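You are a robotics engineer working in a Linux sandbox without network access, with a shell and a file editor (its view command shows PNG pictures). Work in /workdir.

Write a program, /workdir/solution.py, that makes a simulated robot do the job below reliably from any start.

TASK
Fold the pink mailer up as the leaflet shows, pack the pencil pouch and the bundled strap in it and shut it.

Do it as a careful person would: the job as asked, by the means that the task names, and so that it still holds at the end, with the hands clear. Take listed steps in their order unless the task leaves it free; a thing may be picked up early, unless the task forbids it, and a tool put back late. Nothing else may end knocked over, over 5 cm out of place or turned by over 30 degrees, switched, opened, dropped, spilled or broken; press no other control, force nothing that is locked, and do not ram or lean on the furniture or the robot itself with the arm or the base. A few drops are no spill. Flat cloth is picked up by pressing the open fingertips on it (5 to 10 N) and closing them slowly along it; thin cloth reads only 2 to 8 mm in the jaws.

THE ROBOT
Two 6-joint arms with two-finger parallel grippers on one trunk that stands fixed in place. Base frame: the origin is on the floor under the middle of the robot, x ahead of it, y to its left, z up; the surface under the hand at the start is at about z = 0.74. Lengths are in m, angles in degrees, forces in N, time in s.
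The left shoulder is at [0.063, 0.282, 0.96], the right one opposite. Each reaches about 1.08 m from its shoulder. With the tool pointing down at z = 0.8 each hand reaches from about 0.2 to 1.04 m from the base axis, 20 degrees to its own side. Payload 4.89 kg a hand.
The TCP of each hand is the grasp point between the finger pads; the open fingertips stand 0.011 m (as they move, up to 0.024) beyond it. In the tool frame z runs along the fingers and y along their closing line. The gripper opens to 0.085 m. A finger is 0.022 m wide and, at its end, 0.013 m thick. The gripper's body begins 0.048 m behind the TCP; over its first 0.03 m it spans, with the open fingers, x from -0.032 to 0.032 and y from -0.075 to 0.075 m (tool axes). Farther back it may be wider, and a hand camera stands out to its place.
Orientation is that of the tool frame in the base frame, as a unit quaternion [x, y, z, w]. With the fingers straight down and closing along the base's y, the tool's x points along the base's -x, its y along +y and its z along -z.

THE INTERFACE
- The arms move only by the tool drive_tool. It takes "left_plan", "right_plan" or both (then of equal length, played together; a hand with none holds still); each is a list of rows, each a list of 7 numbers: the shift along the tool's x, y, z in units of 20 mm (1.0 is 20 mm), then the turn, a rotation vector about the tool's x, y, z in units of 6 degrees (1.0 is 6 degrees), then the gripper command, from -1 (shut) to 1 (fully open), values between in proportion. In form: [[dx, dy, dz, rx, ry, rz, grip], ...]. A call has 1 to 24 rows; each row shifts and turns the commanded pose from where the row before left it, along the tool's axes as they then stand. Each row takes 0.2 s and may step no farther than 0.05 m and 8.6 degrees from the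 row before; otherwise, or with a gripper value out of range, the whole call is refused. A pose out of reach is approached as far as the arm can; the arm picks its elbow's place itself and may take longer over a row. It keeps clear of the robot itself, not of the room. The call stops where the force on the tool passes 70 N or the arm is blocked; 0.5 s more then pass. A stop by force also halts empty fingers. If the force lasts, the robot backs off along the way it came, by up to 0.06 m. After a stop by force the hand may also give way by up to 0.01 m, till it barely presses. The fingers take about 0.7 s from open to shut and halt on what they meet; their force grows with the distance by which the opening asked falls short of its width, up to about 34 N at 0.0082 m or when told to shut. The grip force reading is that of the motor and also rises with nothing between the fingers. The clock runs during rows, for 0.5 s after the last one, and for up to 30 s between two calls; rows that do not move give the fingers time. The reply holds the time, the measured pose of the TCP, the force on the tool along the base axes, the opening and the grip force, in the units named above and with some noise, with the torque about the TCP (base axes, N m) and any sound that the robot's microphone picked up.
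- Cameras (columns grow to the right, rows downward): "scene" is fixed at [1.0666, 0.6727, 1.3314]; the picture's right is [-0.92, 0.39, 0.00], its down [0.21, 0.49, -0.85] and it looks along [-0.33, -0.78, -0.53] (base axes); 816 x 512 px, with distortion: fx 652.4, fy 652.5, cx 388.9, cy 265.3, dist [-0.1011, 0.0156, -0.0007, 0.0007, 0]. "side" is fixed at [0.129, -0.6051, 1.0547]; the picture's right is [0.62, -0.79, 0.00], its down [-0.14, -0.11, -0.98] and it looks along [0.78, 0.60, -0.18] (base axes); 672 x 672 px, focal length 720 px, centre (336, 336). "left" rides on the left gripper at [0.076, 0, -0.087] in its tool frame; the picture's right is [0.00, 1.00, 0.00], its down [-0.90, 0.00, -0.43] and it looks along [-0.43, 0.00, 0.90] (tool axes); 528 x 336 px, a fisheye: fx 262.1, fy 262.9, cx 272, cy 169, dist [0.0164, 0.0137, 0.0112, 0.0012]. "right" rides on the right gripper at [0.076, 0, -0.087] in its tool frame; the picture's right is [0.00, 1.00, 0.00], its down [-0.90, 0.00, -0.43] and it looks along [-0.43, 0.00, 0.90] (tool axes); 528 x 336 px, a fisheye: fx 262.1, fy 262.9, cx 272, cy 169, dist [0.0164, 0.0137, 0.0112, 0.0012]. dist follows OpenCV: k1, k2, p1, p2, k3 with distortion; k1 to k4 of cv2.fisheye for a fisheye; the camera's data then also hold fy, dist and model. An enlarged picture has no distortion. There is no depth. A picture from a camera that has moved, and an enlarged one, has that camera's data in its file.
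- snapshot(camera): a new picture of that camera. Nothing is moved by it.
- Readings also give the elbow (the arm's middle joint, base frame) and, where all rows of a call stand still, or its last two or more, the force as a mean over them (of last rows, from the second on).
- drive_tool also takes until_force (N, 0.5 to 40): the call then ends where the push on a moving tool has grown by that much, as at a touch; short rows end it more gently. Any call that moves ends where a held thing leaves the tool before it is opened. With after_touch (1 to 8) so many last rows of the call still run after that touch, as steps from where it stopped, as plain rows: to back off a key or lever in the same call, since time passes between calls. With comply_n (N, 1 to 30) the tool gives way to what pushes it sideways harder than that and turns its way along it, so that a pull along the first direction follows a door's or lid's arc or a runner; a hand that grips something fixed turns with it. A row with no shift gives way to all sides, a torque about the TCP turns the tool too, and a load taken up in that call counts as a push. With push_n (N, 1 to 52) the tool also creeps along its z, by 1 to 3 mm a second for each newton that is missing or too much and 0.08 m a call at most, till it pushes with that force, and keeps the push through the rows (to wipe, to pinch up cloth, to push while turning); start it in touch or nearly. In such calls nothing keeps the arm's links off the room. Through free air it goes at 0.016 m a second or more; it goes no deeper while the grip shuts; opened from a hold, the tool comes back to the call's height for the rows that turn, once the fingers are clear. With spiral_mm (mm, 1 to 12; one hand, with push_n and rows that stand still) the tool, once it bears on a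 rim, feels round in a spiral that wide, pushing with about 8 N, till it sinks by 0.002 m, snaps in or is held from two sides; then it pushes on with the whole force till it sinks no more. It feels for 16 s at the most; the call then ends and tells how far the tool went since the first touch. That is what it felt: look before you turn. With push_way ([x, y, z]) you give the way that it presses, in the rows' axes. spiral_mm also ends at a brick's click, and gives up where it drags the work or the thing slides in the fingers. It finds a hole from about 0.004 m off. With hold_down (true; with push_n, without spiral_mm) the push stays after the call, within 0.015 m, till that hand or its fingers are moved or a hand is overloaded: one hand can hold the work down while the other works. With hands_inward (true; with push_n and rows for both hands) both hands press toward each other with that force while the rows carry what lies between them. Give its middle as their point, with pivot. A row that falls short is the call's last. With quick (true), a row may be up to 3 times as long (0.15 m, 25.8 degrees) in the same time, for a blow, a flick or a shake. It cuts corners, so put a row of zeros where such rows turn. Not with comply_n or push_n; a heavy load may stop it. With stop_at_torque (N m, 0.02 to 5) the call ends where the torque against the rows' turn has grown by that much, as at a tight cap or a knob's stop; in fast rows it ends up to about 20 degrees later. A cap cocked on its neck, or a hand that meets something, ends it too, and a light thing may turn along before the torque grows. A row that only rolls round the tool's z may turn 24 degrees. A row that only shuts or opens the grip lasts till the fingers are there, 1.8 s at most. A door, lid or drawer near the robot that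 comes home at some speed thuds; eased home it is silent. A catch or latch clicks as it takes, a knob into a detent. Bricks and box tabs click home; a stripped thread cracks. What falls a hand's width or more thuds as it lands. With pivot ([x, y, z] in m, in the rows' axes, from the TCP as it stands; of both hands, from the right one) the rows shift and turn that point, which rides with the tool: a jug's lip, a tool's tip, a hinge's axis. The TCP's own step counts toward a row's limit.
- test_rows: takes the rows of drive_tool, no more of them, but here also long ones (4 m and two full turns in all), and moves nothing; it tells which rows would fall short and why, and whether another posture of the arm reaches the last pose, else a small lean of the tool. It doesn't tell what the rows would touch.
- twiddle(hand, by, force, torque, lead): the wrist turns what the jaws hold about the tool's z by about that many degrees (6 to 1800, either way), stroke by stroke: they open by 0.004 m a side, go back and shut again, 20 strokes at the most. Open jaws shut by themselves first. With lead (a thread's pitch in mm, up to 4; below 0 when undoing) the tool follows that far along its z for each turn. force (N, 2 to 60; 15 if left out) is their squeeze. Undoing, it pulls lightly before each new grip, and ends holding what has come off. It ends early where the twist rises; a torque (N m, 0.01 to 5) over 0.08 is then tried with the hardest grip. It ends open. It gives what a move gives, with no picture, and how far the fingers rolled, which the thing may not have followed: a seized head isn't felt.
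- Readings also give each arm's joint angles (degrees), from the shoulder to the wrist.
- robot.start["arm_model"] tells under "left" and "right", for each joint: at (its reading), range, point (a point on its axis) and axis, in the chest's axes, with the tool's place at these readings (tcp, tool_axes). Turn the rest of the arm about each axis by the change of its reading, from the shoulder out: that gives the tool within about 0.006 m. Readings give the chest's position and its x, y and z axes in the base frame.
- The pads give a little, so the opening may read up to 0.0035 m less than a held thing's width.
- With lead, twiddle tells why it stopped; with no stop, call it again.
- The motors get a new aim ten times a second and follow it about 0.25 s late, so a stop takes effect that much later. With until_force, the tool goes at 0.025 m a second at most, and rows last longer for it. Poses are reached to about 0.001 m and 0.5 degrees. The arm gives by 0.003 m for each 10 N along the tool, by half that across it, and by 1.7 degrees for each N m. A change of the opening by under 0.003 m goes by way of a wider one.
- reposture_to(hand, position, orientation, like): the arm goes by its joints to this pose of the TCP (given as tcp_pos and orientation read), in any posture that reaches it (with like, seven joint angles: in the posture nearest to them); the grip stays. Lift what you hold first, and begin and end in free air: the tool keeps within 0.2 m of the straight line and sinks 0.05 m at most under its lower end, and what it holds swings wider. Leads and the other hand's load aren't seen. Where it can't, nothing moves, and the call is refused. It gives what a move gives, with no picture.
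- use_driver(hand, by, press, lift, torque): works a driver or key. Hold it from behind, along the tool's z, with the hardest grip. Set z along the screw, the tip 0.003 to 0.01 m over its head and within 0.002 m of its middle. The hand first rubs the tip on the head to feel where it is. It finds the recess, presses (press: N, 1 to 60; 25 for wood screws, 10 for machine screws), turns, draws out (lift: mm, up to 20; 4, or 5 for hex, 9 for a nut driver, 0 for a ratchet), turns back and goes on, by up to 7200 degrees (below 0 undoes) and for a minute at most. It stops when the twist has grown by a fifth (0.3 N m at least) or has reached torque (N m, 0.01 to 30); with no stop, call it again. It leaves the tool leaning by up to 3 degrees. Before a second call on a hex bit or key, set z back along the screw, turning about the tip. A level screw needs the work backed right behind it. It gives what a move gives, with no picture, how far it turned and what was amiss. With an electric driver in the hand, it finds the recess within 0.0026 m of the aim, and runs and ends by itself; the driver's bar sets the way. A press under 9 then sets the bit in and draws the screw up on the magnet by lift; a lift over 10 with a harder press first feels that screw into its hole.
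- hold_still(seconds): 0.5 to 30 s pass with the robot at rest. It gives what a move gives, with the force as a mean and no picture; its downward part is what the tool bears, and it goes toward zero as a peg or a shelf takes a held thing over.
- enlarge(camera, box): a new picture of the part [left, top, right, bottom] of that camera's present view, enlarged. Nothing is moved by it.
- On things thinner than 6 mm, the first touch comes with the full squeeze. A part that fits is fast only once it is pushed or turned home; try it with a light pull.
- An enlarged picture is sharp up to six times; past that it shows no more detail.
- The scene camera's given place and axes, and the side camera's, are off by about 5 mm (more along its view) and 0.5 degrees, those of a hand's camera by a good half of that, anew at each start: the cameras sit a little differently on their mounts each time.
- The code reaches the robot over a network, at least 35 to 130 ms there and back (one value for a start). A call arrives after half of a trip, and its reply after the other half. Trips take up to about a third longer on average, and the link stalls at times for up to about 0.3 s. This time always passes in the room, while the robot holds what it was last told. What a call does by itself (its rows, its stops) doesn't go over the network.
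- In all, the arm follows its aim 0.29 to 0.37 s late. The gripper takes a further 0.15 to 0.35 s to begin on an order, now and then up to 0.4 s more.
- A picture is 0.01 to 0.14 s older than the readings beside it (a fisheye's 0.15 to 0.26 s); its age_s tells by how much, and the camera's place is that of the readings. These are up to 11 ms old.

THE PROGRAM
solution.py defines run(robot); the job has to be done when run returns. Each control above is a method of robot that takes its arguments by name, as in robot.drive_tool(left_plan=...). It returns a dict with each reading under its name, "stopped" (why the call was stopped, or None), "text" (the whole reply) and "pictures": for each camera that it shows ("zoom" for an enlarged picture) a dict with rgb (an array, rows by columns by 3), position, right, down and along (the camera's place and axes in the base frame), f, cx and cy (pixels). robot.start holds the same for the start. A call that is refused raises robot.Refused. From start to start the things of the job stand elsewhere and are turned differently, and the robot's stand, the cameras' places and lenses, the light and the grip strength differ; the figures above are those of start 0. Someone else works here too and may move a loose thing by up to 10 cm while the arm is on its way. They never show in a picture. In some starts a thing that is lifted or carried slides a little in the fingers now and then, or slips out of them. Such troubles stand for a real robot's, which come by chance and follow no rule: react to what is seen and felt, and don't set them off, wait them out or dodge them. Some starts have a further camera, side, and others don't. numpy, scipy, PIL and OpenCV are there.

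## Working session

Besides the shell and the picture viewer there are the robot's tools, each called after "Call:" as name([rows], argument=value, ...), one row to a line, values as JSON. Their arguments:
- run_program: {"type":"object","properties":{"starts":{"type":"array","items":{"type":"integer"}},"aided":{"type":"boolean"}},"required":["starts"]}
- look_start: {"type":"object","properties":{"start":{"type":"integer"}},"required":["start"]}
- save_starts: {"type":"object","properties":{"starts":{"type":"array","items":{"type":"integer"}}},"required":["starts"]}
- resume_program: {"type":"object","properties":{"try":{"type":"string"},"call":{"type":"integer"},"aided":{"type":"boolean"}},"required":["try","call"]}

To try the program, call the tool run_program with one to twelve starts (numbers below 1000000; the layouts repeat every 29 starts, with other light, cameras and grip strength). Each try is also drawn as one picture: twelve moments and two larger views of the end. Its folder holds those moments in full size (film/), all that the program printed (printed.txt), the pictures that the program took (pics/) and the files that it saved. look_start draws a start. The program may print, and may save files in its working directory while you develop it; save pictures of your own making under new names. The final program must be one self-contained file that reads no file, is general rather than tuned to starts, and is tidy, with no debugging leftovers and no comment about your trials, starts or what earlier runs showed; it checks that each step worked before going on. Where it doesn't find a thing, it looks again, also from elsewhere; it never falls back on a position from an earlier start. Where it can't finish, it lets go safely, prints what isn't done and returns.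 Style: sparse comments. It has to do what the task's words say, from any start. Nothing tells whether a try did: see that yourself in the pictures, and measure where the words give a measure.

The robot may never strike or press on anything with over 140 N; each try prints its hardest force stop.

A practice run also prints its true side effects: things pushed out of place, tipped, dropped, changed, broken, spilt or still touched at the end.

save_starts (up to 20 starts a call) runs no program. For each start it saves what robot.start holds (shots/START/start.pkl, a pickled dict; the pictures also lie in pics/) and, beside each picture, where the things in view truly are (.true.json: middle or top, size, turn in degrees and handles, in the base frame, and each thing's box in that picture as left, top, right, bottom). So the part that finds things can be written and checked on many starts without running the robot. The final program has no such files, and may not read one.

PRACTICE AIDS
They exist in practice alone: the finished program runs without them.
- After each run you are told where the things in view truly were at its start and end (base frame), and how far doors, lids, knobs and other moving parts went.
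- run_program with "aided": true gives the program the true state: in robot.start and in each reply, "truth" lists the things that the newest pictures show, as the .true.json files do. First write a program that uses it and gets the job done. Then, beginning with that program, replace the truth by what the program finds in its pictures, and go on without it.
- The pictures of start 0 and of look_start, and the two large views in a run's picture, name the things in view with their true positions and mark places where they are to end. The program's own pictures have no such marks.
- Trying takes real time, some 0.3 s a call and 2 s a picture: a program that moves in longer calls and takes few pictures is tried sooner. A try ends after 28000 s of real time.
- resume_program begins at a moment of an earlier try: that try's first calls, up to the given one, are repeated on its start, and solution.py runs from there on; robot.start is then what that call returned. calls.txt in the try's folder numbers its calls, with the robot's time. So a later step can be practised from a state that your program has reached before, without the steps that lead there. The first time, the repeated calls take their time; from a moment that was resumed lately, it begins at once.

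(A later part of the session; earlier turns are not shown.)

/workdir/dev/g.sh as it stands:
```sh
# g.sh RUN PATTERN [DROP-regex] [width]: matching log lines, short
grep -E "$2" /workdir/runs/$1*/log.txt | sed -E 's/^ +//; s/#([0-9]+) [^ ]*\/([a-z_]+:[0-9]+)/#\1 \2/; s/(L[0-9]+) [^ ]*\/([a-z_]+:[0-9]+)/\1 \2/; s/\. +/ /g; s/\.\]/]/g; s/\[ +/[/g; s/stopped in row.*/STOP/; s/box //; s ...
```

Call:
run_program(starts=[9,3,5,11], aided=true)

```text
start 9: the program ran to its end; ended at 383 s after 191 calls; force stops 0; side effects: none; picture: runs/068_start9/film.png
truly, at the start (base frame, m): pink mailer middle [0.725, 0.025, 0.741], turned -90.0 degrees; pencil pouch middle [0.868, 0.305, 0.749], turned -35.0 degrees; pink mailer inside top [0.729, 0.025, 0.743], turned -90.0 degrees; bundled strap middle [0.895, -0.174, 0.748], turned -8.0 degrees; pink mailer left inner wall middle [0.724, 0.211, 0.741], turned to 0.0 degrees (shut 90.0, open 0.0); pink mailer left wall top middle [0.724, 0.178, 0.741], turned to 0.0 degrees (shut 90.0, open 0.0); pink mailer left front ear middle [0.642, 0.136, 0.741], turned to -0.0 degrees (shut 90.0, open 0.0); pink mailer left outer wall middle [0.724, 0.146, 0.741], turned to -0.0 degrees (shut 90.0, open 0.0); pivot pin middle [0.715, -0.27, 0.763], turned -90.0 degrees; pink mailer left back ear middle [0.807, 0.137, 0.741], turned to 0.0 degrees (shut 90.0, open 0.0); pink mailer right inner wall middle [0.726, -0.161, 0.741], turned to 0.0 degrees (shut 90.0, open 0.0); ball grip middle [0.715, -0.355, 0.758], turned -90.0 degrees; pink mailer right front ear middle [0.644, -0.087, 0.741], turned to -0.0 degrees (shut 90.0, open 0.0); pink mailer right wall top middle [0.726, -0.128, 0.741], turned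 to 0.0 degrees (shut 90.0, open 0.0); return spring middle [0.785, -0.27, 0.755], turned -90.0 degrees; pink mailer front wall middle [0.642, 0.025, 0.741], turned to 0.0 degrees (shut 90.0, open 0.0)
truly, at the end (base frame, m): pink mailer middle [0.745, 0.08, 0.741], turned -44.0 degrees; pencil pouch middle [0.868, 0.305, 0.749], turned -35.0 degrees; pink mailer inside top [0.748, 0.083, 0.743], turned -44.0 degrees; bundled strap middle [0.895, -0.174, 0.748], turned -8.0 degrees; pink mailer left lid wing middle [0.717, 0.198, 0.853], turned to 1.3 degrees (shut 90.0, open 0.0); pivot pin middle [0.715, -0.27, 0.763], turned -90.0 degrees; pink mailer tuck flap middle [0.796, 0.133, 0.93], turned to 1.1 degrees (shut 90.0, open 0.0); return spring middle [0.785, -0.27, 0.755], turned -90.0 degrees; ball grip middle [0.715, -0.355, 0.758], turned -90.0 degrees; pink mailer left inner wall middle [0.611, 0.209, 0.743], turned to 0.3 degrees (shut 90.0, open 0.0); pink mailer right front ear middle [0.761, -0.036, 0.773], turned to 79.4 degrees (shut 90.0, open 0.0); pink mailer left back ear middle [0.699, 0.176, 0.772], turned to 59.1 degrees (shut 90.0, open 0.0); pink mailer left wall top middle [0.634, 0.187, 0.742], turned to 0.5 degrees (shut 90.0, open 0.0); press ram middle [0.865, -0.27, 0.791], turned -90.0 degrees; pink mailer lid middle [0.791, 0.128, 0.852], turned to 0.3 degrees (shut 90.0, open 0.0); pink mailer front wall middle [0.688, 0.022, 0.751], turned to 19.5 degrees (shut 90.0, open 0.0)
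truly, parts that move: pink mailer left inner wall turns from 90 (shut) to 0 (open) degrees: 0 at the start, 0 to 0.3 on the way, 0.3 at the end; pink mailer left wall top turns from 90 (shut) to 0 (open) degrees: 0 at the start, 0 to 0.6 on the way, 0.5 at the end; pink mailer left front ear turns from 90 (shut) to 0 (open) degrees: -0 at the start, -1.3 to 155.8 on the way, 75.2 at the end; pink mailer left outer wall turns from 90 (shut) to 0 (open) degrees: -0 at the start, -0 to 1 on the way, 0.5 at the end; pink mailer left back ear turns from 90 (shut) to 0 (open) degrees: 0 at the start, -31.7 to 148.5 on the way, 59.1 at the end; pink mailer right inner wall turns from 90 (shut) to 0 (open) degrees: 0 at the start, 0 to 0.2 on the way, 0.2 at the end; pink mailer right front ear turns from 90 (shut) to 0 (open) degrees: -0 at the start, -1.3 to 155.7 on the way, 79.4 at the end; pink mailer right wall top turns from 90 (shut) to 0 (open) degrees: 0 at the start, 0 to 1.3 on the way, 0.8 at the end
TROUBLE #181 the right outer panel is folded by only 1 degrees ['first_side:1075', 'check_side:1063', 'require:741'] box 1.2 0.5 y-0.5 t0 | f=20 l=0 lfe=75 lbe=59 rfe=79

start 3: the program ran to its end; ended at 707 s after 326 calls; force stops 0; side effects: none; picture: runs/068_start3/film.png
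truly, at the start (base frame, m): pink mailer middle [0.749, 0.101, 0.741], turned -94.0 degrees; pencil pouch middle [0.968, 0.3, 0.749], turned -123.0 degrees; pink mailer inside top [0.753, 0.101, 0.743], turned -94.0 degrees; bundled strap middle [0.779, -0.179, 0.748], turned -32.0 degrees; pink mailer left front ear middle [0.674, 0.217, 0.741], turned to -0.0 degrees (shut 90.0, open 0.0); pivot pin middle [0.715, -0.27, 0.763], turned -90.0 degrees; pink mailer right inner wall middle [0.737, -0.084, 0.741], turned to 0.0 degrees (shut 90.0, open 0.0); pink mailer right front ear middle [0.66, -0.005, 0.741], turned to -0.0 degrees (shut 90.0, open 0.0); pink mailer right wall top middle [0.739, -0.052, 0.741], turned to 0.0 degrees (shut 90.0, open 0.0); pink mailer left inner wall middle [0.76, 0.286, 0.741], turned to 0.0 degrees (shut 90.0, open 0.0); ball grip middle [0.715, -0.355, 0.758], turned -90.0 degrees; pink mailer left wall top middle [0.758, 0.254, 0.741], turned to 0.0 degrees (shut 90.0, open 0.0); return spring middle [0.785, -0.27, 0.755], turned -90.0 degrees; pink mailer left outer wall middle [0.756, 0.221, 0.741], turned to -0.0 degrees (shut 90.0, open 0.0); pink mailer right outer wall middle [0.741, -0.019, 0.741], turned to -0.0 degrees (shut 90.0, open 0.0); pink mailer front wall middle [0.666, 0.106, 0.741], turned to 0.0 degrees (shut 90.0, open 0.0)
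truly, at the end (base frame, m): pink mailer middle [0.666, 0.111, 0.741], turned -90.0 degrees; pencil pouch middle [0.659, 0.114, 0.752], turned 91.0 degrees; pink mailer inside top [0.67, 0.111, 0.743], turned -90.0 degrees; bundled strap middle [0.66, 0.113, 0.769], turned 90.0 degrees; pink mailer right wall top middle [0.666, 0.023, 0.801], turned to 90.1 degrees (shut 90.0, open 0.0); pink mailer left wall top middle [0.667, 0.199, 0.8], turned to 92.7 degrees (shut 90.0, open 0.0); pink mailer right outer wall middle [0.666, 0.02, 0.771], turned to 89.5 degrees (shut 90.0, open 0.0); pink mailer right front ear middle [0.634, 0.024, 0.771], turned to 89.4 degrees (shut 90.0, open 0.0); pink mailer left front ear middle [0.634, 0.199, 0.771], turned to 89.4 degrees (shut 90.0, open 0.0); pink mailer left outer wall middle [0.667, 0.202, 0.771], turned to 89.5 degrees (shut 90.0, open 0.0); pink mailer right lid wing middle [0.667, 0.032, 0.777], turned to 90.2 degrees (shut 90.0, open 0.0); pink mailer right inner wall middle [0.666, 0.027, 0.772], turned to 89.2 degrees (shut 90.0, open 0.0); pink mailer left lid wing middle [0.667, 0.191, 0.777], turned to 89.0 degrees (shut 90.0, open 0.0); pink mailer left inner wall middle [0.667, 0.195, 0.771], turned to 86.6 degrees (shut 90.0, open 0.0); pink mailer right back ear middle [0.696, 0.023, 0.769], turned to 89.5 degrees (shut 90.0, open 0.0); pink mailer left back ear middle [0.696, 0.199, 0.769], turned to 89.5 degrees (shut 90.0, open 0.0)
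truly, parts that move: pink mailer left front ear turns from 90 (shut) to 0 (open) degrees: -0 at the start, -1.2 to 149.1 on the way, 89.4 at the end; pink mailer right inner wall turns from 90 (shut) to 0 (open) degrees: 0 at the start, 0 to 109.5 on the way, 89.2 at the end; pink mailer right front ear turns from 90 (shut) to 0 (open) degrees: -0 at the start, -1.2 to 146.5 on the way, 89.4 at the end; pink mailer right wall top turns from 90 (shut) to 0 (open) degrees: 0 at the start, 0 to 93.2 on the way, 90.1 at the end; pink mailer left inner wall turns from 90 (shut) to 0 (open) degrees: 0 at the start, 0 to 105.1 on the way, 86.6 at the end; pink mailer left wall top turns from 90 (shut) to 0 (open) degrees: 0 at the start, 0 to 94.6 on the way, 92.7 at the end; pink mailer left outer wall turns from 90 (shut) to 0 (open) degrees: -0 at the start, -0 to 90.4 on the way, 89.5 at the end; pink mailer right outer wall turns from 90 (shut) to 0 (open) degrees: -0 at the start, -0.1 to 90.4 on the way, 89.5 at the end
done box 1.6 -0.7 y-0.4 t0 | lfe=89 lbe=90 lw=89 lo=90 lt=93 li=87 rfe=89 rbe=90 rw=90 ro=90 rt=90 ri=89 wing z [0.777, 0.777]

start 5: the program ran to its end; ended at 708 s after 330 calls; force stops 0; side effects: none; picture: runs/068_start5/film.png
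truly, at the start (base frame, m): pink mailer middle [0.75, -0.11, 0.741], turned -87.0 degrees; pencil pouch middle [0.907, 0.161, 0.749], turned 5.0 degrees; pink mailer inside top [0.754, -0.109, 0.743], turned -87.0 degrees; bundled strap middle [0.868, -0.297, 0.748], turned 141.0 degrees; pivot pin middle [0.715, -0.42, 0.763], turned -90.0 degrees; pink mailer right front ear middle [0.674, -0.226, 0.741], turned to -0.0 degrees (shut 90.0, open 0.0); ball grip middle [0.715, -0.505, 0.758], turned -90.0 degrees; pink mailer right inner wall middle [0.761, -0.295, 0.741], turned to 0.0 degrees (shut 90.0, open 0.0); pink mailer right wall top middle [0.759, -0.263, 0.741], turned to 0.0 degrees (shut 90.0, open 0.0); return spring middle [0.785, -0.42, 0.755], turned -90.0 degrees; pink mailer right outer wall middle [0.757, -0.23, 0.741], turned to -0.0 degrees (shut 90.0, open 0.0); press ram middle [0.865, -0.42, 0.791], turned -90.0 degrees; pink mailer front wall middle [0.667, -0.115, 0.741], turned to 0.0 degrees (shut 90.0, open 0.0); upper die middle [0.785, -0.505, 0.752], turned -90.0 degrees; pink mailer right back ear middle [0.838, -0.216, 0.741], turned to 0.0 degrees (shut 90.0, open 0.0); lower die middle [0.865, -0.478, 0.762], turned -90.0 degrees
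truly, at the end (base frame, m): pink mailer middle [0.662, -0.024, 0.741], turned -87.0 degrees; pencil pouch middle [0.652, -0.021, 0.752], turned -87.0 degrees; pink mailer inside top [0.666, -0.024, 0.743], turned -87.0 degrees; bundled strap middle [0.653, -0.023, 0.769], turned -87.0 degrees; pink mailer right wall top middle [0.665, -0.111, 0.8], turned to 90.8 degrees (shut 90.0, open 0.0); pink mailer left wall top middle [0.658, 0.064, 0.8], turned to 91.9 degrees (shut 90.0, open 0.0); pink mailer right outer wall middle [0.666, -0.115, 0.771], turned to 89.5 degrees (shut 90.0, open 0.0); pink mailer left outer wall middle [0.658, 0.067, 0.771], turned to 89.5 degrees (shut 90.0, open 0.0); pink mailer right front ear middle [0.633, -0.113, 0.771], turned to 89.4 degrees (shut 90.0, open 0.0); pink mailer left front ear middle [0.625, 0.062, 0.771], turned to 89.4 degrees (shut 90.0, open 0.0); pink mailer right lid wing middle [0.666, -0.103, 0.777], turned to 89.9 degrees (shut 90.0, open 0.0); pink mailer left lid wing middle [0.659, 0.056, 0.777], turned to 89.0 degrees (shut 90.0, open 0.0); pink mailer right inner wall middle [0.665, -0.108, 0.771], turned to 88.5 degrees (shut 90.0, open 0.0); pink mailer left inner wall middle [0.658, 0.06, 0.771], turned to 87.4 degrees (shut 90.0, open 0.0); pink mailer right back ear middle [0.695, -0.11, 0.769], turned to 89.5 degrees (shut 90.0, open 0.0); pink mailer left back ear middle [0.687, 0.065, 0.769], turned to 89.5 degrees (shut 90.0, open 0.0)
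truly, parts that move: pink mailer right front ear turns from 90 (shut) to 0 (open) degrees: -0 at the start, -1 to 155.3 on the way, 89.4 at the end; pink mailer right inner wall turns from 90 (shut) to 0 (open) degrees: 0 at the start, 0 to 102.2 on the way, 88.5 at the end; pink mailer right wall top turns from 90 (shut) to 0 (open) degrees: 0 at the start, 0 to 93.6 on the way, 90.8 at the end; pink mailer right outer wall turns from 90 (shut) to 0 (open) degrees: -0 at the start, -0 to 90.4 on the way, 89.5 at the end; pink mailer front wall turns from 90 (shut) to 0 (open) degrees: 0 at the start, 0 to 97.5 on the way, 85.9 at the end; pink mailer right back ear turns from 90 (shut) to 0 (open) degrees: 0 at the start, -27.5 to 148.5 on the way, 89.5 at the end; pink mailer left inner wall turns from 90 (shut) to 0 (open) degrees: 0 at the start, 0 to 108.9 on the way, 87.4 at the end; pink mailer back wall turns from 90 (shut) to 0 (open) degrees: -0 at the start, -0 to 150 on the way, 91.3 at the end
done box 0.8 -2.7 y-0.1 t0 | lfe=89 lbe=90 lw=89 lo=90 lt=92 li=87 rfe=89 rbe=90 rw=90 ro=90 rt=91 ri=88 wing z [0.777, 0.777]

start 11: the program ran to its end; ended at 710 s after 340 calls; force stops 0; side effects: none; picture: runs/068_start11/film.png
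truly, at the start (base frame, m): pink mailer middle [0.742, 0.163, 0.741], turned -114.0 degrees; pencil pouch middle [0.961, 0.32, 0.749], turned 58.0 degrees; pink mailer inside top [0.746, 0.162, 0.743], turned -114.0 degrees; bundled strap middle [0.883, -0.152, 0.748], turned 6.0 degrees; pink mailer right inner wall middle [0.666, -0.006, 0.741], turned to 0.0 degrees (shut 90.0, open 0.0); pink mailer left front ear middle [0.713, 0.298, 0.741], turned to -0.0 degrees (shut 90.0, open 0.0); pink mailer right wall top middle [0.679, 0.024, 0.741], turned to 0.0 degrees (shut 90.0, open 0.0); pink mailer left wall top middle [0.805, 0.303, 0.741], turned to 0.0 degrees (shut 90.0, open 0.0); pink mailer left outer wall middle [0.792, 0.273, 0.741], turned to -0.0 degrees (shut 90.0, open 0.0); pink mailer left inner wall middle [0.819, 0.333, 0.741], turned to 0.0 degrees (shut 90.0, open 0.0); pink mailer right outer wall middle [0.693, 0.054, 0.741], turned to -0.0 degrees (shut 90.0, open 0.0); pivot pin middle [0.715, -0.27, 0.763], turned -90.0 degrees; pink mailer front wall middle [0.666, 0.198, 0.741], turned to 0.0 degrees (shut 90.0, open 0.0); pink mailer right front ear middle [0.622, 0.096, 0.741], turned to -0.0 degrees (shut 90.0, open 0.0); pink mailer right back ear middle [0.772, 0.028, 0.741], turned to 0.0 degrees (shut 90.0, open 0.0); return spring middle [0.785, -0.27, 0.755], turned -90.0 degrees
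truly, at the end (base frame, m): pink mailer middle [0.67, 0.11, 0.741], turned -90.0 degrees; pencil pouch middle [0.661, 0.111, 0.752], turned -91.0 degrees; pink mailer inside top [0.674, 0.11, 0.743], turned -90.0 degrees; bundled strap middle [0.662, 0.109, 0.769], turned 90.0 degrees; pink mailer left wall top middle [0.67, 0.198, 0.8], turned to 92.0 degrees (shut 90.0, open 0.0); pink mailer right wall top middle [0.67, 0.022, 0.801], turned to 90.2 degrees (shut 90.0, open 0.0); pink mailer left outer wall middle [0.67, 0.201, 0.771], turned to 89.5 degrees (shut 90.0, open 0.0); pink mailer left front ear middle [0.638, 0.198, 0.771], turned to 89.4 degrees (shut 90.0, open 0.0); pink mailer right outer wall middle [0.67, 0.019, 0.771], turned to 89.5 degrees (shut 90.0, open 0.0); pink mailer right front ear middle [0.637, 0.022, 0.771], turned to 89.4 degrees (shut 90.0, open 0.0); pink mailer left lid wing middle [0.671, 0.19, 0.777], turned to 89.0 degrees (shut 90.0, open 0.0); pink mailer left inner wall middle [0.67, 0.194, 0.771], turned to 87.3 degrees (shut 90.0, open 0.0); pink mailer right lid wing middle [0.67, 0.03, 0.777], turned to 89.1 degrees (shut 90.0, open 0.0); pink mailer right inner wall middle [0.67, 0.026, 0.772], turned to 89.1 degrees (shut 90.0, open 0.0); pink mailer left back ear middle [0.7, 0.198, 0.769], turned to 89.5 degrees (shut 90.0, open 0.0); pink mailer right back ear middle [0.699, 0.022, 0.769], turned to 89.5 degrees (shut 90.0, open 0.0)
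truly, parts that move: pink mailer right inner wall turns from 90 (shut) to 0 (open) degrees: 0 at the start, 0 to 108.9 on the way, 89.1 at the end; pink mailer left front ear turns from 90 (shut) to 0 (open) degrees: -0 at the start, -1.4 to 144.6 on the way, 89.4 at the end; pink mailer right wall top turns from 90 (shut) to 0 (open) degrees: 0 at the start, 0 to 93.7 on the way, 90.2 at the end; pink mailer left wall top turns from 90 (shut) to 0 (open) degrees: 0 at the start, 0 to 93.8 on the way, 92 at the end; pink mailer left outer wall turns from 90 (shut) to 0 (open) degrees: -0 at the start, -0.1 to 90.4 on the way, 89.5 at the end; pink mailer left inner wall turns from 90 (shut) to 0 (open) degrees: 0 at the start, 0 to 99.9 on the way, 87.3 at the end; pink mailer right outer wall turns from 90 (shut) to 0 (open) degrees: -0 at the start, -0 to 90.4 on the way, 89.5 at the end; pink mailer front wall turns from 90 (shut) to 0 (open) degrees: 0 at the start, 0 to 95.6 on the way, 86.2 at the end
TROUBLE #229 a finger has met the bundled strap ['<lambda>:763', 'pack:1190', 'pick:1165'] box 0.3 -0.8 y0.5 t0 | lfe=89 lbe=89 lo=90 lt=93 li=87
done box -1.1 -0.5 y0.5 t0 | lfe=89 lbe=90 lw=89 lo=90 lt=92 li=87 rfe=89 rbe=90 rw=89 ro=90 rt=90 ri=89 wing z [0.777, 0.777]
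```

```bash
cd /workdir && bash dev/g.sh 068_start9 '.' 'lfe|lbe|rfe|rbe' 150 | awk '/nudge_back/{f=1} f' | cut -c1-150 | head -70; ls runs/068_start9/*.png
```

```text
#120 nudge_back:979 l [-176 110 123] w0.1 F [0 -1 0] -1.8 0.9 y-0.0 t0 | f=87 b=73
#121 nudge_back:979 l [-122 110 92] w0.1 F [0 -0 -0] -1.8 0.9 y-0.2 t0 | f=87 b=73
#122 nudge_back:980 l [-123 92 99] w0.1 F [0 -0 1] -1.7 -0.1 y-0.2 t0 | f=87 b=83
#123 nudge_back:981 l [-175 92 129] w0.1 F [0 1 0] -1.7 -0.1 y-0.0 t0 | f=87 b=83
#124 nudge_back:983 l [-219 -30 169] w0.1 F [-0 -1 0] -1.7 -0.1 y-0.2 t0 | f=87 b=82
SEE #126 L15 nudge_back:983 True [0.93, 0.93] -1.9 0.2 y-0.3 t0 | f=87 b=82
#127 clasp_ears:988 r [28 -57 32] w3.0 F [-2 -1 4] -1.9 0.2 y-0.0 t0 | f=84 b=82
#128 clasp_ears:990 l [-94 -25 87] w49.2 F [-0 0 1] -1.9 0.2 y-0.0 t0 | f=84 b=82
#129 clasp_ears:990 l [-94 5 23] w49.2 F [-0 -1 1] -1.9 0.2 y-0.0 t0 | f=84 b=81
#130 clasp_ears:991 l [-88 7 20] w2.7 F [-2 1 1] -0.9 0.2 y-0.3 t0 | f=84 b=81
#131 clasp_ears:992 l [-87 7 20] w3.5 F [-2 2 1] -1.0 1.2 y-0.3 t0 | f=84 b=81
#132 clasp_ears:992 l [-87 7 20] w3.5 F [-2 1 2] -0.9 0.2 y-0.3 t0 | f=84 b=81
#133 clasp_ears:993 r [31 -57 35] w50.6 F [0 0 0] 0.1 0.2 y-0.0 t0 | f=84 b=81
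#134 clasp_ears:993 r [59 -63 83] w50.6 F [-0 -1 -0] 0.1 0.2 y-0.0 t0 | f=84 b=81
#135 clasp_ears:995 l [-86 6 20] w3.5 F [-1 -3 6] 0.1 0.2 y0.3 t0 | f=84 b=81
#136 clasp_ears:995 l [-86 7 20] w3.5 F [-1 -3 11] 0.0 1.2 y0.3 t0 | f=84 b=82
#137 clasp_ears:995 l [-86 6 16] w3.5 F [-1 -3 12] 0.0 1.2 y0.3 t0 | f=88 b=85
#138 clasp_ears:995 l [-87 6 16] w3.5 F [-1 2 3] 0.1 0.2 y-0.0 t0 | f=88 b=85
#139 clasp_ears:997 r [219 -29 172] w0.4 F [-0 0 -1] 0.1 0.2 y-0.1 t0 | f=88 b=85
SEE #141 L16 clasp_ears:997 True [0.94, 0.94] 0.5 0.5 y-0.7 t0 | f=88 b=85
#142 raise_side:1020 l [-90 7 33] w3.5 F [0 1 0] 16.2 59.9 y34.3 t4 | f=67 b=76
#143 raise_side:1021 r [161 -1 13] w0.4 F [0 -0 -0] 16.1 60.9 y34.7 t4 | f=67 b=75
#144 raise_side:1022 l [-87 6 20] w3.5 F [-2 -3 12] 17.1 62.0 y33.6 t0 | f=65 b=88
#145 raise_side:1023 r [146 -2 39] w0.4 F [0 -0 0] 17.1 62.0 y33.3 t0 | f=65 b=89
#146 raise_side:1024 r [95 -2 88] w0.4 F [-1 1 1] 17.1 62.0 y33.3 t0 | f=65 b=89
#147 raise_side:1025 r [56 -2 77] w0.4 F [-0 1 1] 17.1 62.0 y33.3 t0 | f=64 b=89
#148 roll_side:1037 r [89 -2 73] w66.0 F [1 -0 -1] 18.1 62.0 y33.5 t0 | f=64 b=89
#149 roll_side:1038 r [73 -2 54] w47.3 F [-0 -0 0] 18.1 62.0 y33.3 t0 | f=64 b=89
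#150 roll_side:1040 r [85 -2 18] w17.6 F [0 -1 1] 6.7 78.7 y42.1 t1 | f=14 b=92  STOP
#151 roll_side:1040 r [85 -2 18] w17.6 F [3 -2 2] 6.7 78.7 y42.3 t0 | f=14 b=92
#152 roll_side:1046 r [86 25 26] w17.6 F [2 -1 2] 7.5 85.7 y46.6 t0 | f=20 b=92 ro=0
#153 roll_side:1049 r [86 26 12] w17.1 F [1 -1 2] 6.5 87.7 y47.2 t0 | f=2 b=93 ro=-0
#154 roll_side:1050 r [87 26 11] w6.7 F [-1 0 1] 9.5 86.8 y47.0 t0 | f=0 b=92 ro=-0
#155 roll_side:1051 r [88 26 11] w12.3 F [1 0 1] 9.5 86.8 y47.0 t0 | f=0 b=92 ro=-0
#156 roll_side:1049 r [86 26 10] w17.9 F [2 -2 5] 9.5 86.8 y47.0 t0 | f=0 b=92 ro=-0
#157 roll_side:1050 r [86 26 10] w6.0 F [-2 -1 5] 10.5 86.8 y47.0 t0 | f=0 b=92 ro=0
#158 roll_side:1051 r [87 26 10] w12.9 F [1 -2 6] 10.5 86.8 y47.0 t0 | f=-0 b=92 ro=-0
#159 roll_side:1049 r [86 26 9] w18.1 F [2 0 12] 10.5 86.8 y47.0 t0 | f=-0 b=92 ro=-0
#160 roll_side:1050 r [85 25 10] w6.8 F [-3 -3 14] 10.5 86.8 y47.0 t0 | f=-0 b=92 ro=-0
#161 roll_side:1051 r [86 26 10] w13.6 F [-1 -1 12] 10.5 86.8 y47.0 t0 | f=-0 b=92 ro=-0
#162 roll_side:1049 r [85 26 10] w17.7 F [1 -1 4] 10.5 86.8 y47.0 t0 | f=-0 b=92 ro=-0
#163 roll_side:1050 r [86 26 10] w7.6 F [-3 -1 6] 10.5 86.8 y47.0 t0 | f=0 b=92 ro=-0
#164 roll_side:1051 r [87 26 10] w13.3 F [1 -1 5] 10.5 86.8 y47.0 t0 | f=0 b=92 ro=-0
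#165 roll_side:1049 r [85 25 16] w16.7 F [0 1 1] 10.5 86.8 y47.0 t0 | f=7 b=92 ro=-0
#166 roll_side:1050 r [88 26 16] w5.8 F [-1 -0 1] 10.5 87.8 y47.2 t0 | f=6 b=92 ro=-0
#167 roll_side:1051 r [88 27 16] w12.9 F [-0 -0 1] 10.5 87.8 y47.7 t0 | f=7 b=92 ro=-0
#168 roll_side:1049 r [85 27 10] w16.9 F [2 1 6] 10.5 87.8 y47.7 t0 | f=0 b=92 ro=-0
#169 roll_side:1050 r [85 26 10] w6.4 F [-3 0 6] 10.5 87.8 y47.5 t0 | f=-0 b=92 ro=-0
#170 roll_side:1051 r [87 26 10] w12.7 F [1 -0 8] 10.5 87.8 y47.5 t0 | f=-0 b=92 ro=0
#171 roll_side:1054 r [82 27 8] w16.4 F [-5 -1 35] 10.5 87.8 y47.5 t0 | f=-0 b=92 ro=0
#172 roll_side:1056 r [88 25 10] w25.9 F [1 -0 1] 10.5 87.8 y47.7 t0 | f=0 b=92 ro=0  STOP
#173 roll_side:1056 r [87 26 24] w13.4 F [-1 0 0] 10.5 87.8 y47.5 t0 | f=16 b=92 ro=0
#174 roll_side:1057 r [87 25 25] w40.3 F [-0 -0 -0] 11.5 87.8 y47.7 t0 | f=20 b=92 ro=0
#175 roll_side:1058 r [87 25 105] w40.3 F [-0 1 -1] 11.5 87.8 y47.3 t0 | f=20 b=92
#176 first_side:1073 l [-88 5 21] w50.4 F [0 -0 0] 11.5 87.8 y47.3 t0 | f=20 b=84
#177 first_side:1073 l [-88 -21 75] w50.4 F [0 -1 0] 11.5 87.8 y47.3 t0 | f=20 b=84
#178 check_side:1062 l [-220 -30 170] w0.0 F [-1 -0 -0] 11.5 87.8 y47.3 t0 | f=20
SEE #181 L17 check_side:1062 True [0.11, 0.19, 0.56, 0.68] 1.2 0.5 y-0.5 t0 | f=20(87) l=0(3)
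TROUBLE #181 the right outer panel is folded by only 1 degrees ['first_side:1075', 'check_side:1063', 'require:741'] 1.2 0.5 y-0.5 t0 | f=20 l=0
TEXT time: 368.6 left_tcp_pos: [0.6331, 0.3319, 0.9249] left_orientation: [-0.632, 0.648, -0.297, -0.303] left_wrist_force: [0.4, -0.5, -1.0] left_mea
#186  l [-241 93 170] w24.9 F [0 0 0] 1.2 0.5 y-0.5 t0 | f=20 l=0
#187  l [-273 126 209] w24.9 F [0 1 0] 1.2 0.5 y-0.5 t0 | f=20
#188  l [-272 127 250] w24.9 F [0 -1 0] 1.2 0.5 y-0.5 t0 | f=20
#189  r [53 -234 170] w24.8 F [0 0 0] 1.2 0.5 y-0.5 t0 | f=20
#190  r [83 -267 209] w24.8 F [-1 1 1] 1.2 0.5 y-0.5 t0 | f=20
#191  r [85 -268 250] w24.8 F [-1 0 0] 1.2 0.5 y-0.5 t0 | f=20 l=0
END real 1003
runs/068_start9/film.png
runs/068_start9/x_185.png
```

```bash
cd /workdir && for s in 3 5 11; do bash dev/g.sh 068_start$s 'raise_side' 'lfe|lbe|rfe|rbe' 150 | sed -n '1p;3p;7p;9p'; done; bash dev/g.sh '06[78]' 'SEE.*fold_ears.*True' 'f|b' 200 | grep -oE '(lfe|lbe|rfe|rbe)=[0-9]+(\([0-9]+\))?' | sort | uniq -c | awk '{printf "%s×%s ", $2,$1}'; echo; bash dev/g.sh 068_start11 'ITEM|TROUBLE' zz 150
```

```text
#142 raise_side:1020 l [-90 4 32] w3.3 F [-1 0 -1] -1.8 -2.0 y-0.3 t8 | f=90 b=87
#144 raise_side:1022 l [-86 4 17] w4.5 F [-2 -1 4] 3.1 0.2 y0.5 t4 | f=90 lo=4 ro=14 rt=15 ri=12
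#182 raise_side:1020 r [37 -55 45] w2.8 F [-0 -1 -1] 3.5 0.4 y-0.5 t12 | f=88 b=86 ro=90 rt=92 ri=87
#184 raise_side:1022 r [28 -54 32] w2.8 F [-0 -0 3] -0.5 1.3 y-0.4 t0 | f=87 b=86 lo=28 lt=8 li=7 ro=90 rt=92 ri=87
#150 raise_side:1020 l [-90 6 33] w2.8 F [-0 0 0] -1.3 -0.6 y0.0 t8 | f=88 b=87
#152 raise_side:1022 l [-86 6 15] w3.1 F [-0 -0 4] 1.7 0.3 y0.2 t2 | f=88 ro=26 rt=8 ri=7
#181 raise_side:1020 r [35 -55 45] w2.8 F [-0 -0 0] 0.8 1.4 y-0.3 t12 | f=88 b=87 ro=90 rt=92 ri=87
#183 raise_side:1022 r [27 -57 32] w3.0 F [-0 1 -0] -2.4 -1.5 y0.2 t1 | f=87 b=87 lo=30 lt=7 li=6 ro=90 rt=92 ri=87
#142 raise_side:1020 l [-90 8 32] w2.8 F [-1 0 -1] -1.1 0.1 y0.3 t8 | f=86 b=86
#144 raise_side:1022 l [-88 8 16] w3.1 F [-1 -0 6] 0.9 1.0 y0.2 t1 | f=86 ro=26 rt=7 ri=6
#172 raise_side:1020 r [37 -57 44] w3.0 F [-1 1 3] 1.1 -2.0 y0.8 t12 | f=87 b=87 ro=90 rt=92 ri=87
#174 raise_side:1022 r [28 -57 32] w3.1 F [1 -0 4] -1.9 -1.0 y0.0 t0 | f=86 b=87 lo=26 lt=11 li=9 ro=90 rt=92 ri=87
lbe=74×2 lbe=76×4 lbe=77×1 lbe=77(75)×2 lbe=78(75)×1 lbe=79(75)×2 lfe=74×1 lfe=76×1 lfe=77(75)×1 lfe=78(75)×2 lfe=79(75)×3 lfe=80(75)×2 lfe=81(75)×1 lfe=82(75)×1 rbe=74×6 rbe=75×2 rbe=76×23 rbe=77×2 rbe=77(75)×1 rbe=78(75)×2 rfe=74×2 rfe=75×4 rfe=76×3 rfe=77×3 rfe=77(75)×3 rfe=78(75)×6 rfe=80(75)×10 rfe=81(75)×5 
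ITEM L1 pencil pouch err [2.6 2.9] 2 at [-232.9  134.1    9 ]
ITEM L1 bundled strap err [0.8 -0.6] 0 at [229.1 258.3   8 ]
ITEM L20 pencil pouch err [0.1 1.2] 0 at [-208 296.4    9 ]
ITEM L24 bundled strap err [-0.2 -0.4] 0 at [263.3 214.7   8 ]
TROUBLE #229 a finger has met the bundled strap ['<lambda>:763', 'pack:1190', 'pick:1165'] 0.3 -0.8 y0.5 t0 | lfe=89 lbe=89 lo=90 lt=93 li=87
ITEM L26 bundled strap err [-0.7 -2 ] 1 at [209.1 199.7   8 ]
ITEM L27 bundled strap err [-1.2 -0.5] 1 at [209.1 199.7   8 ]
```

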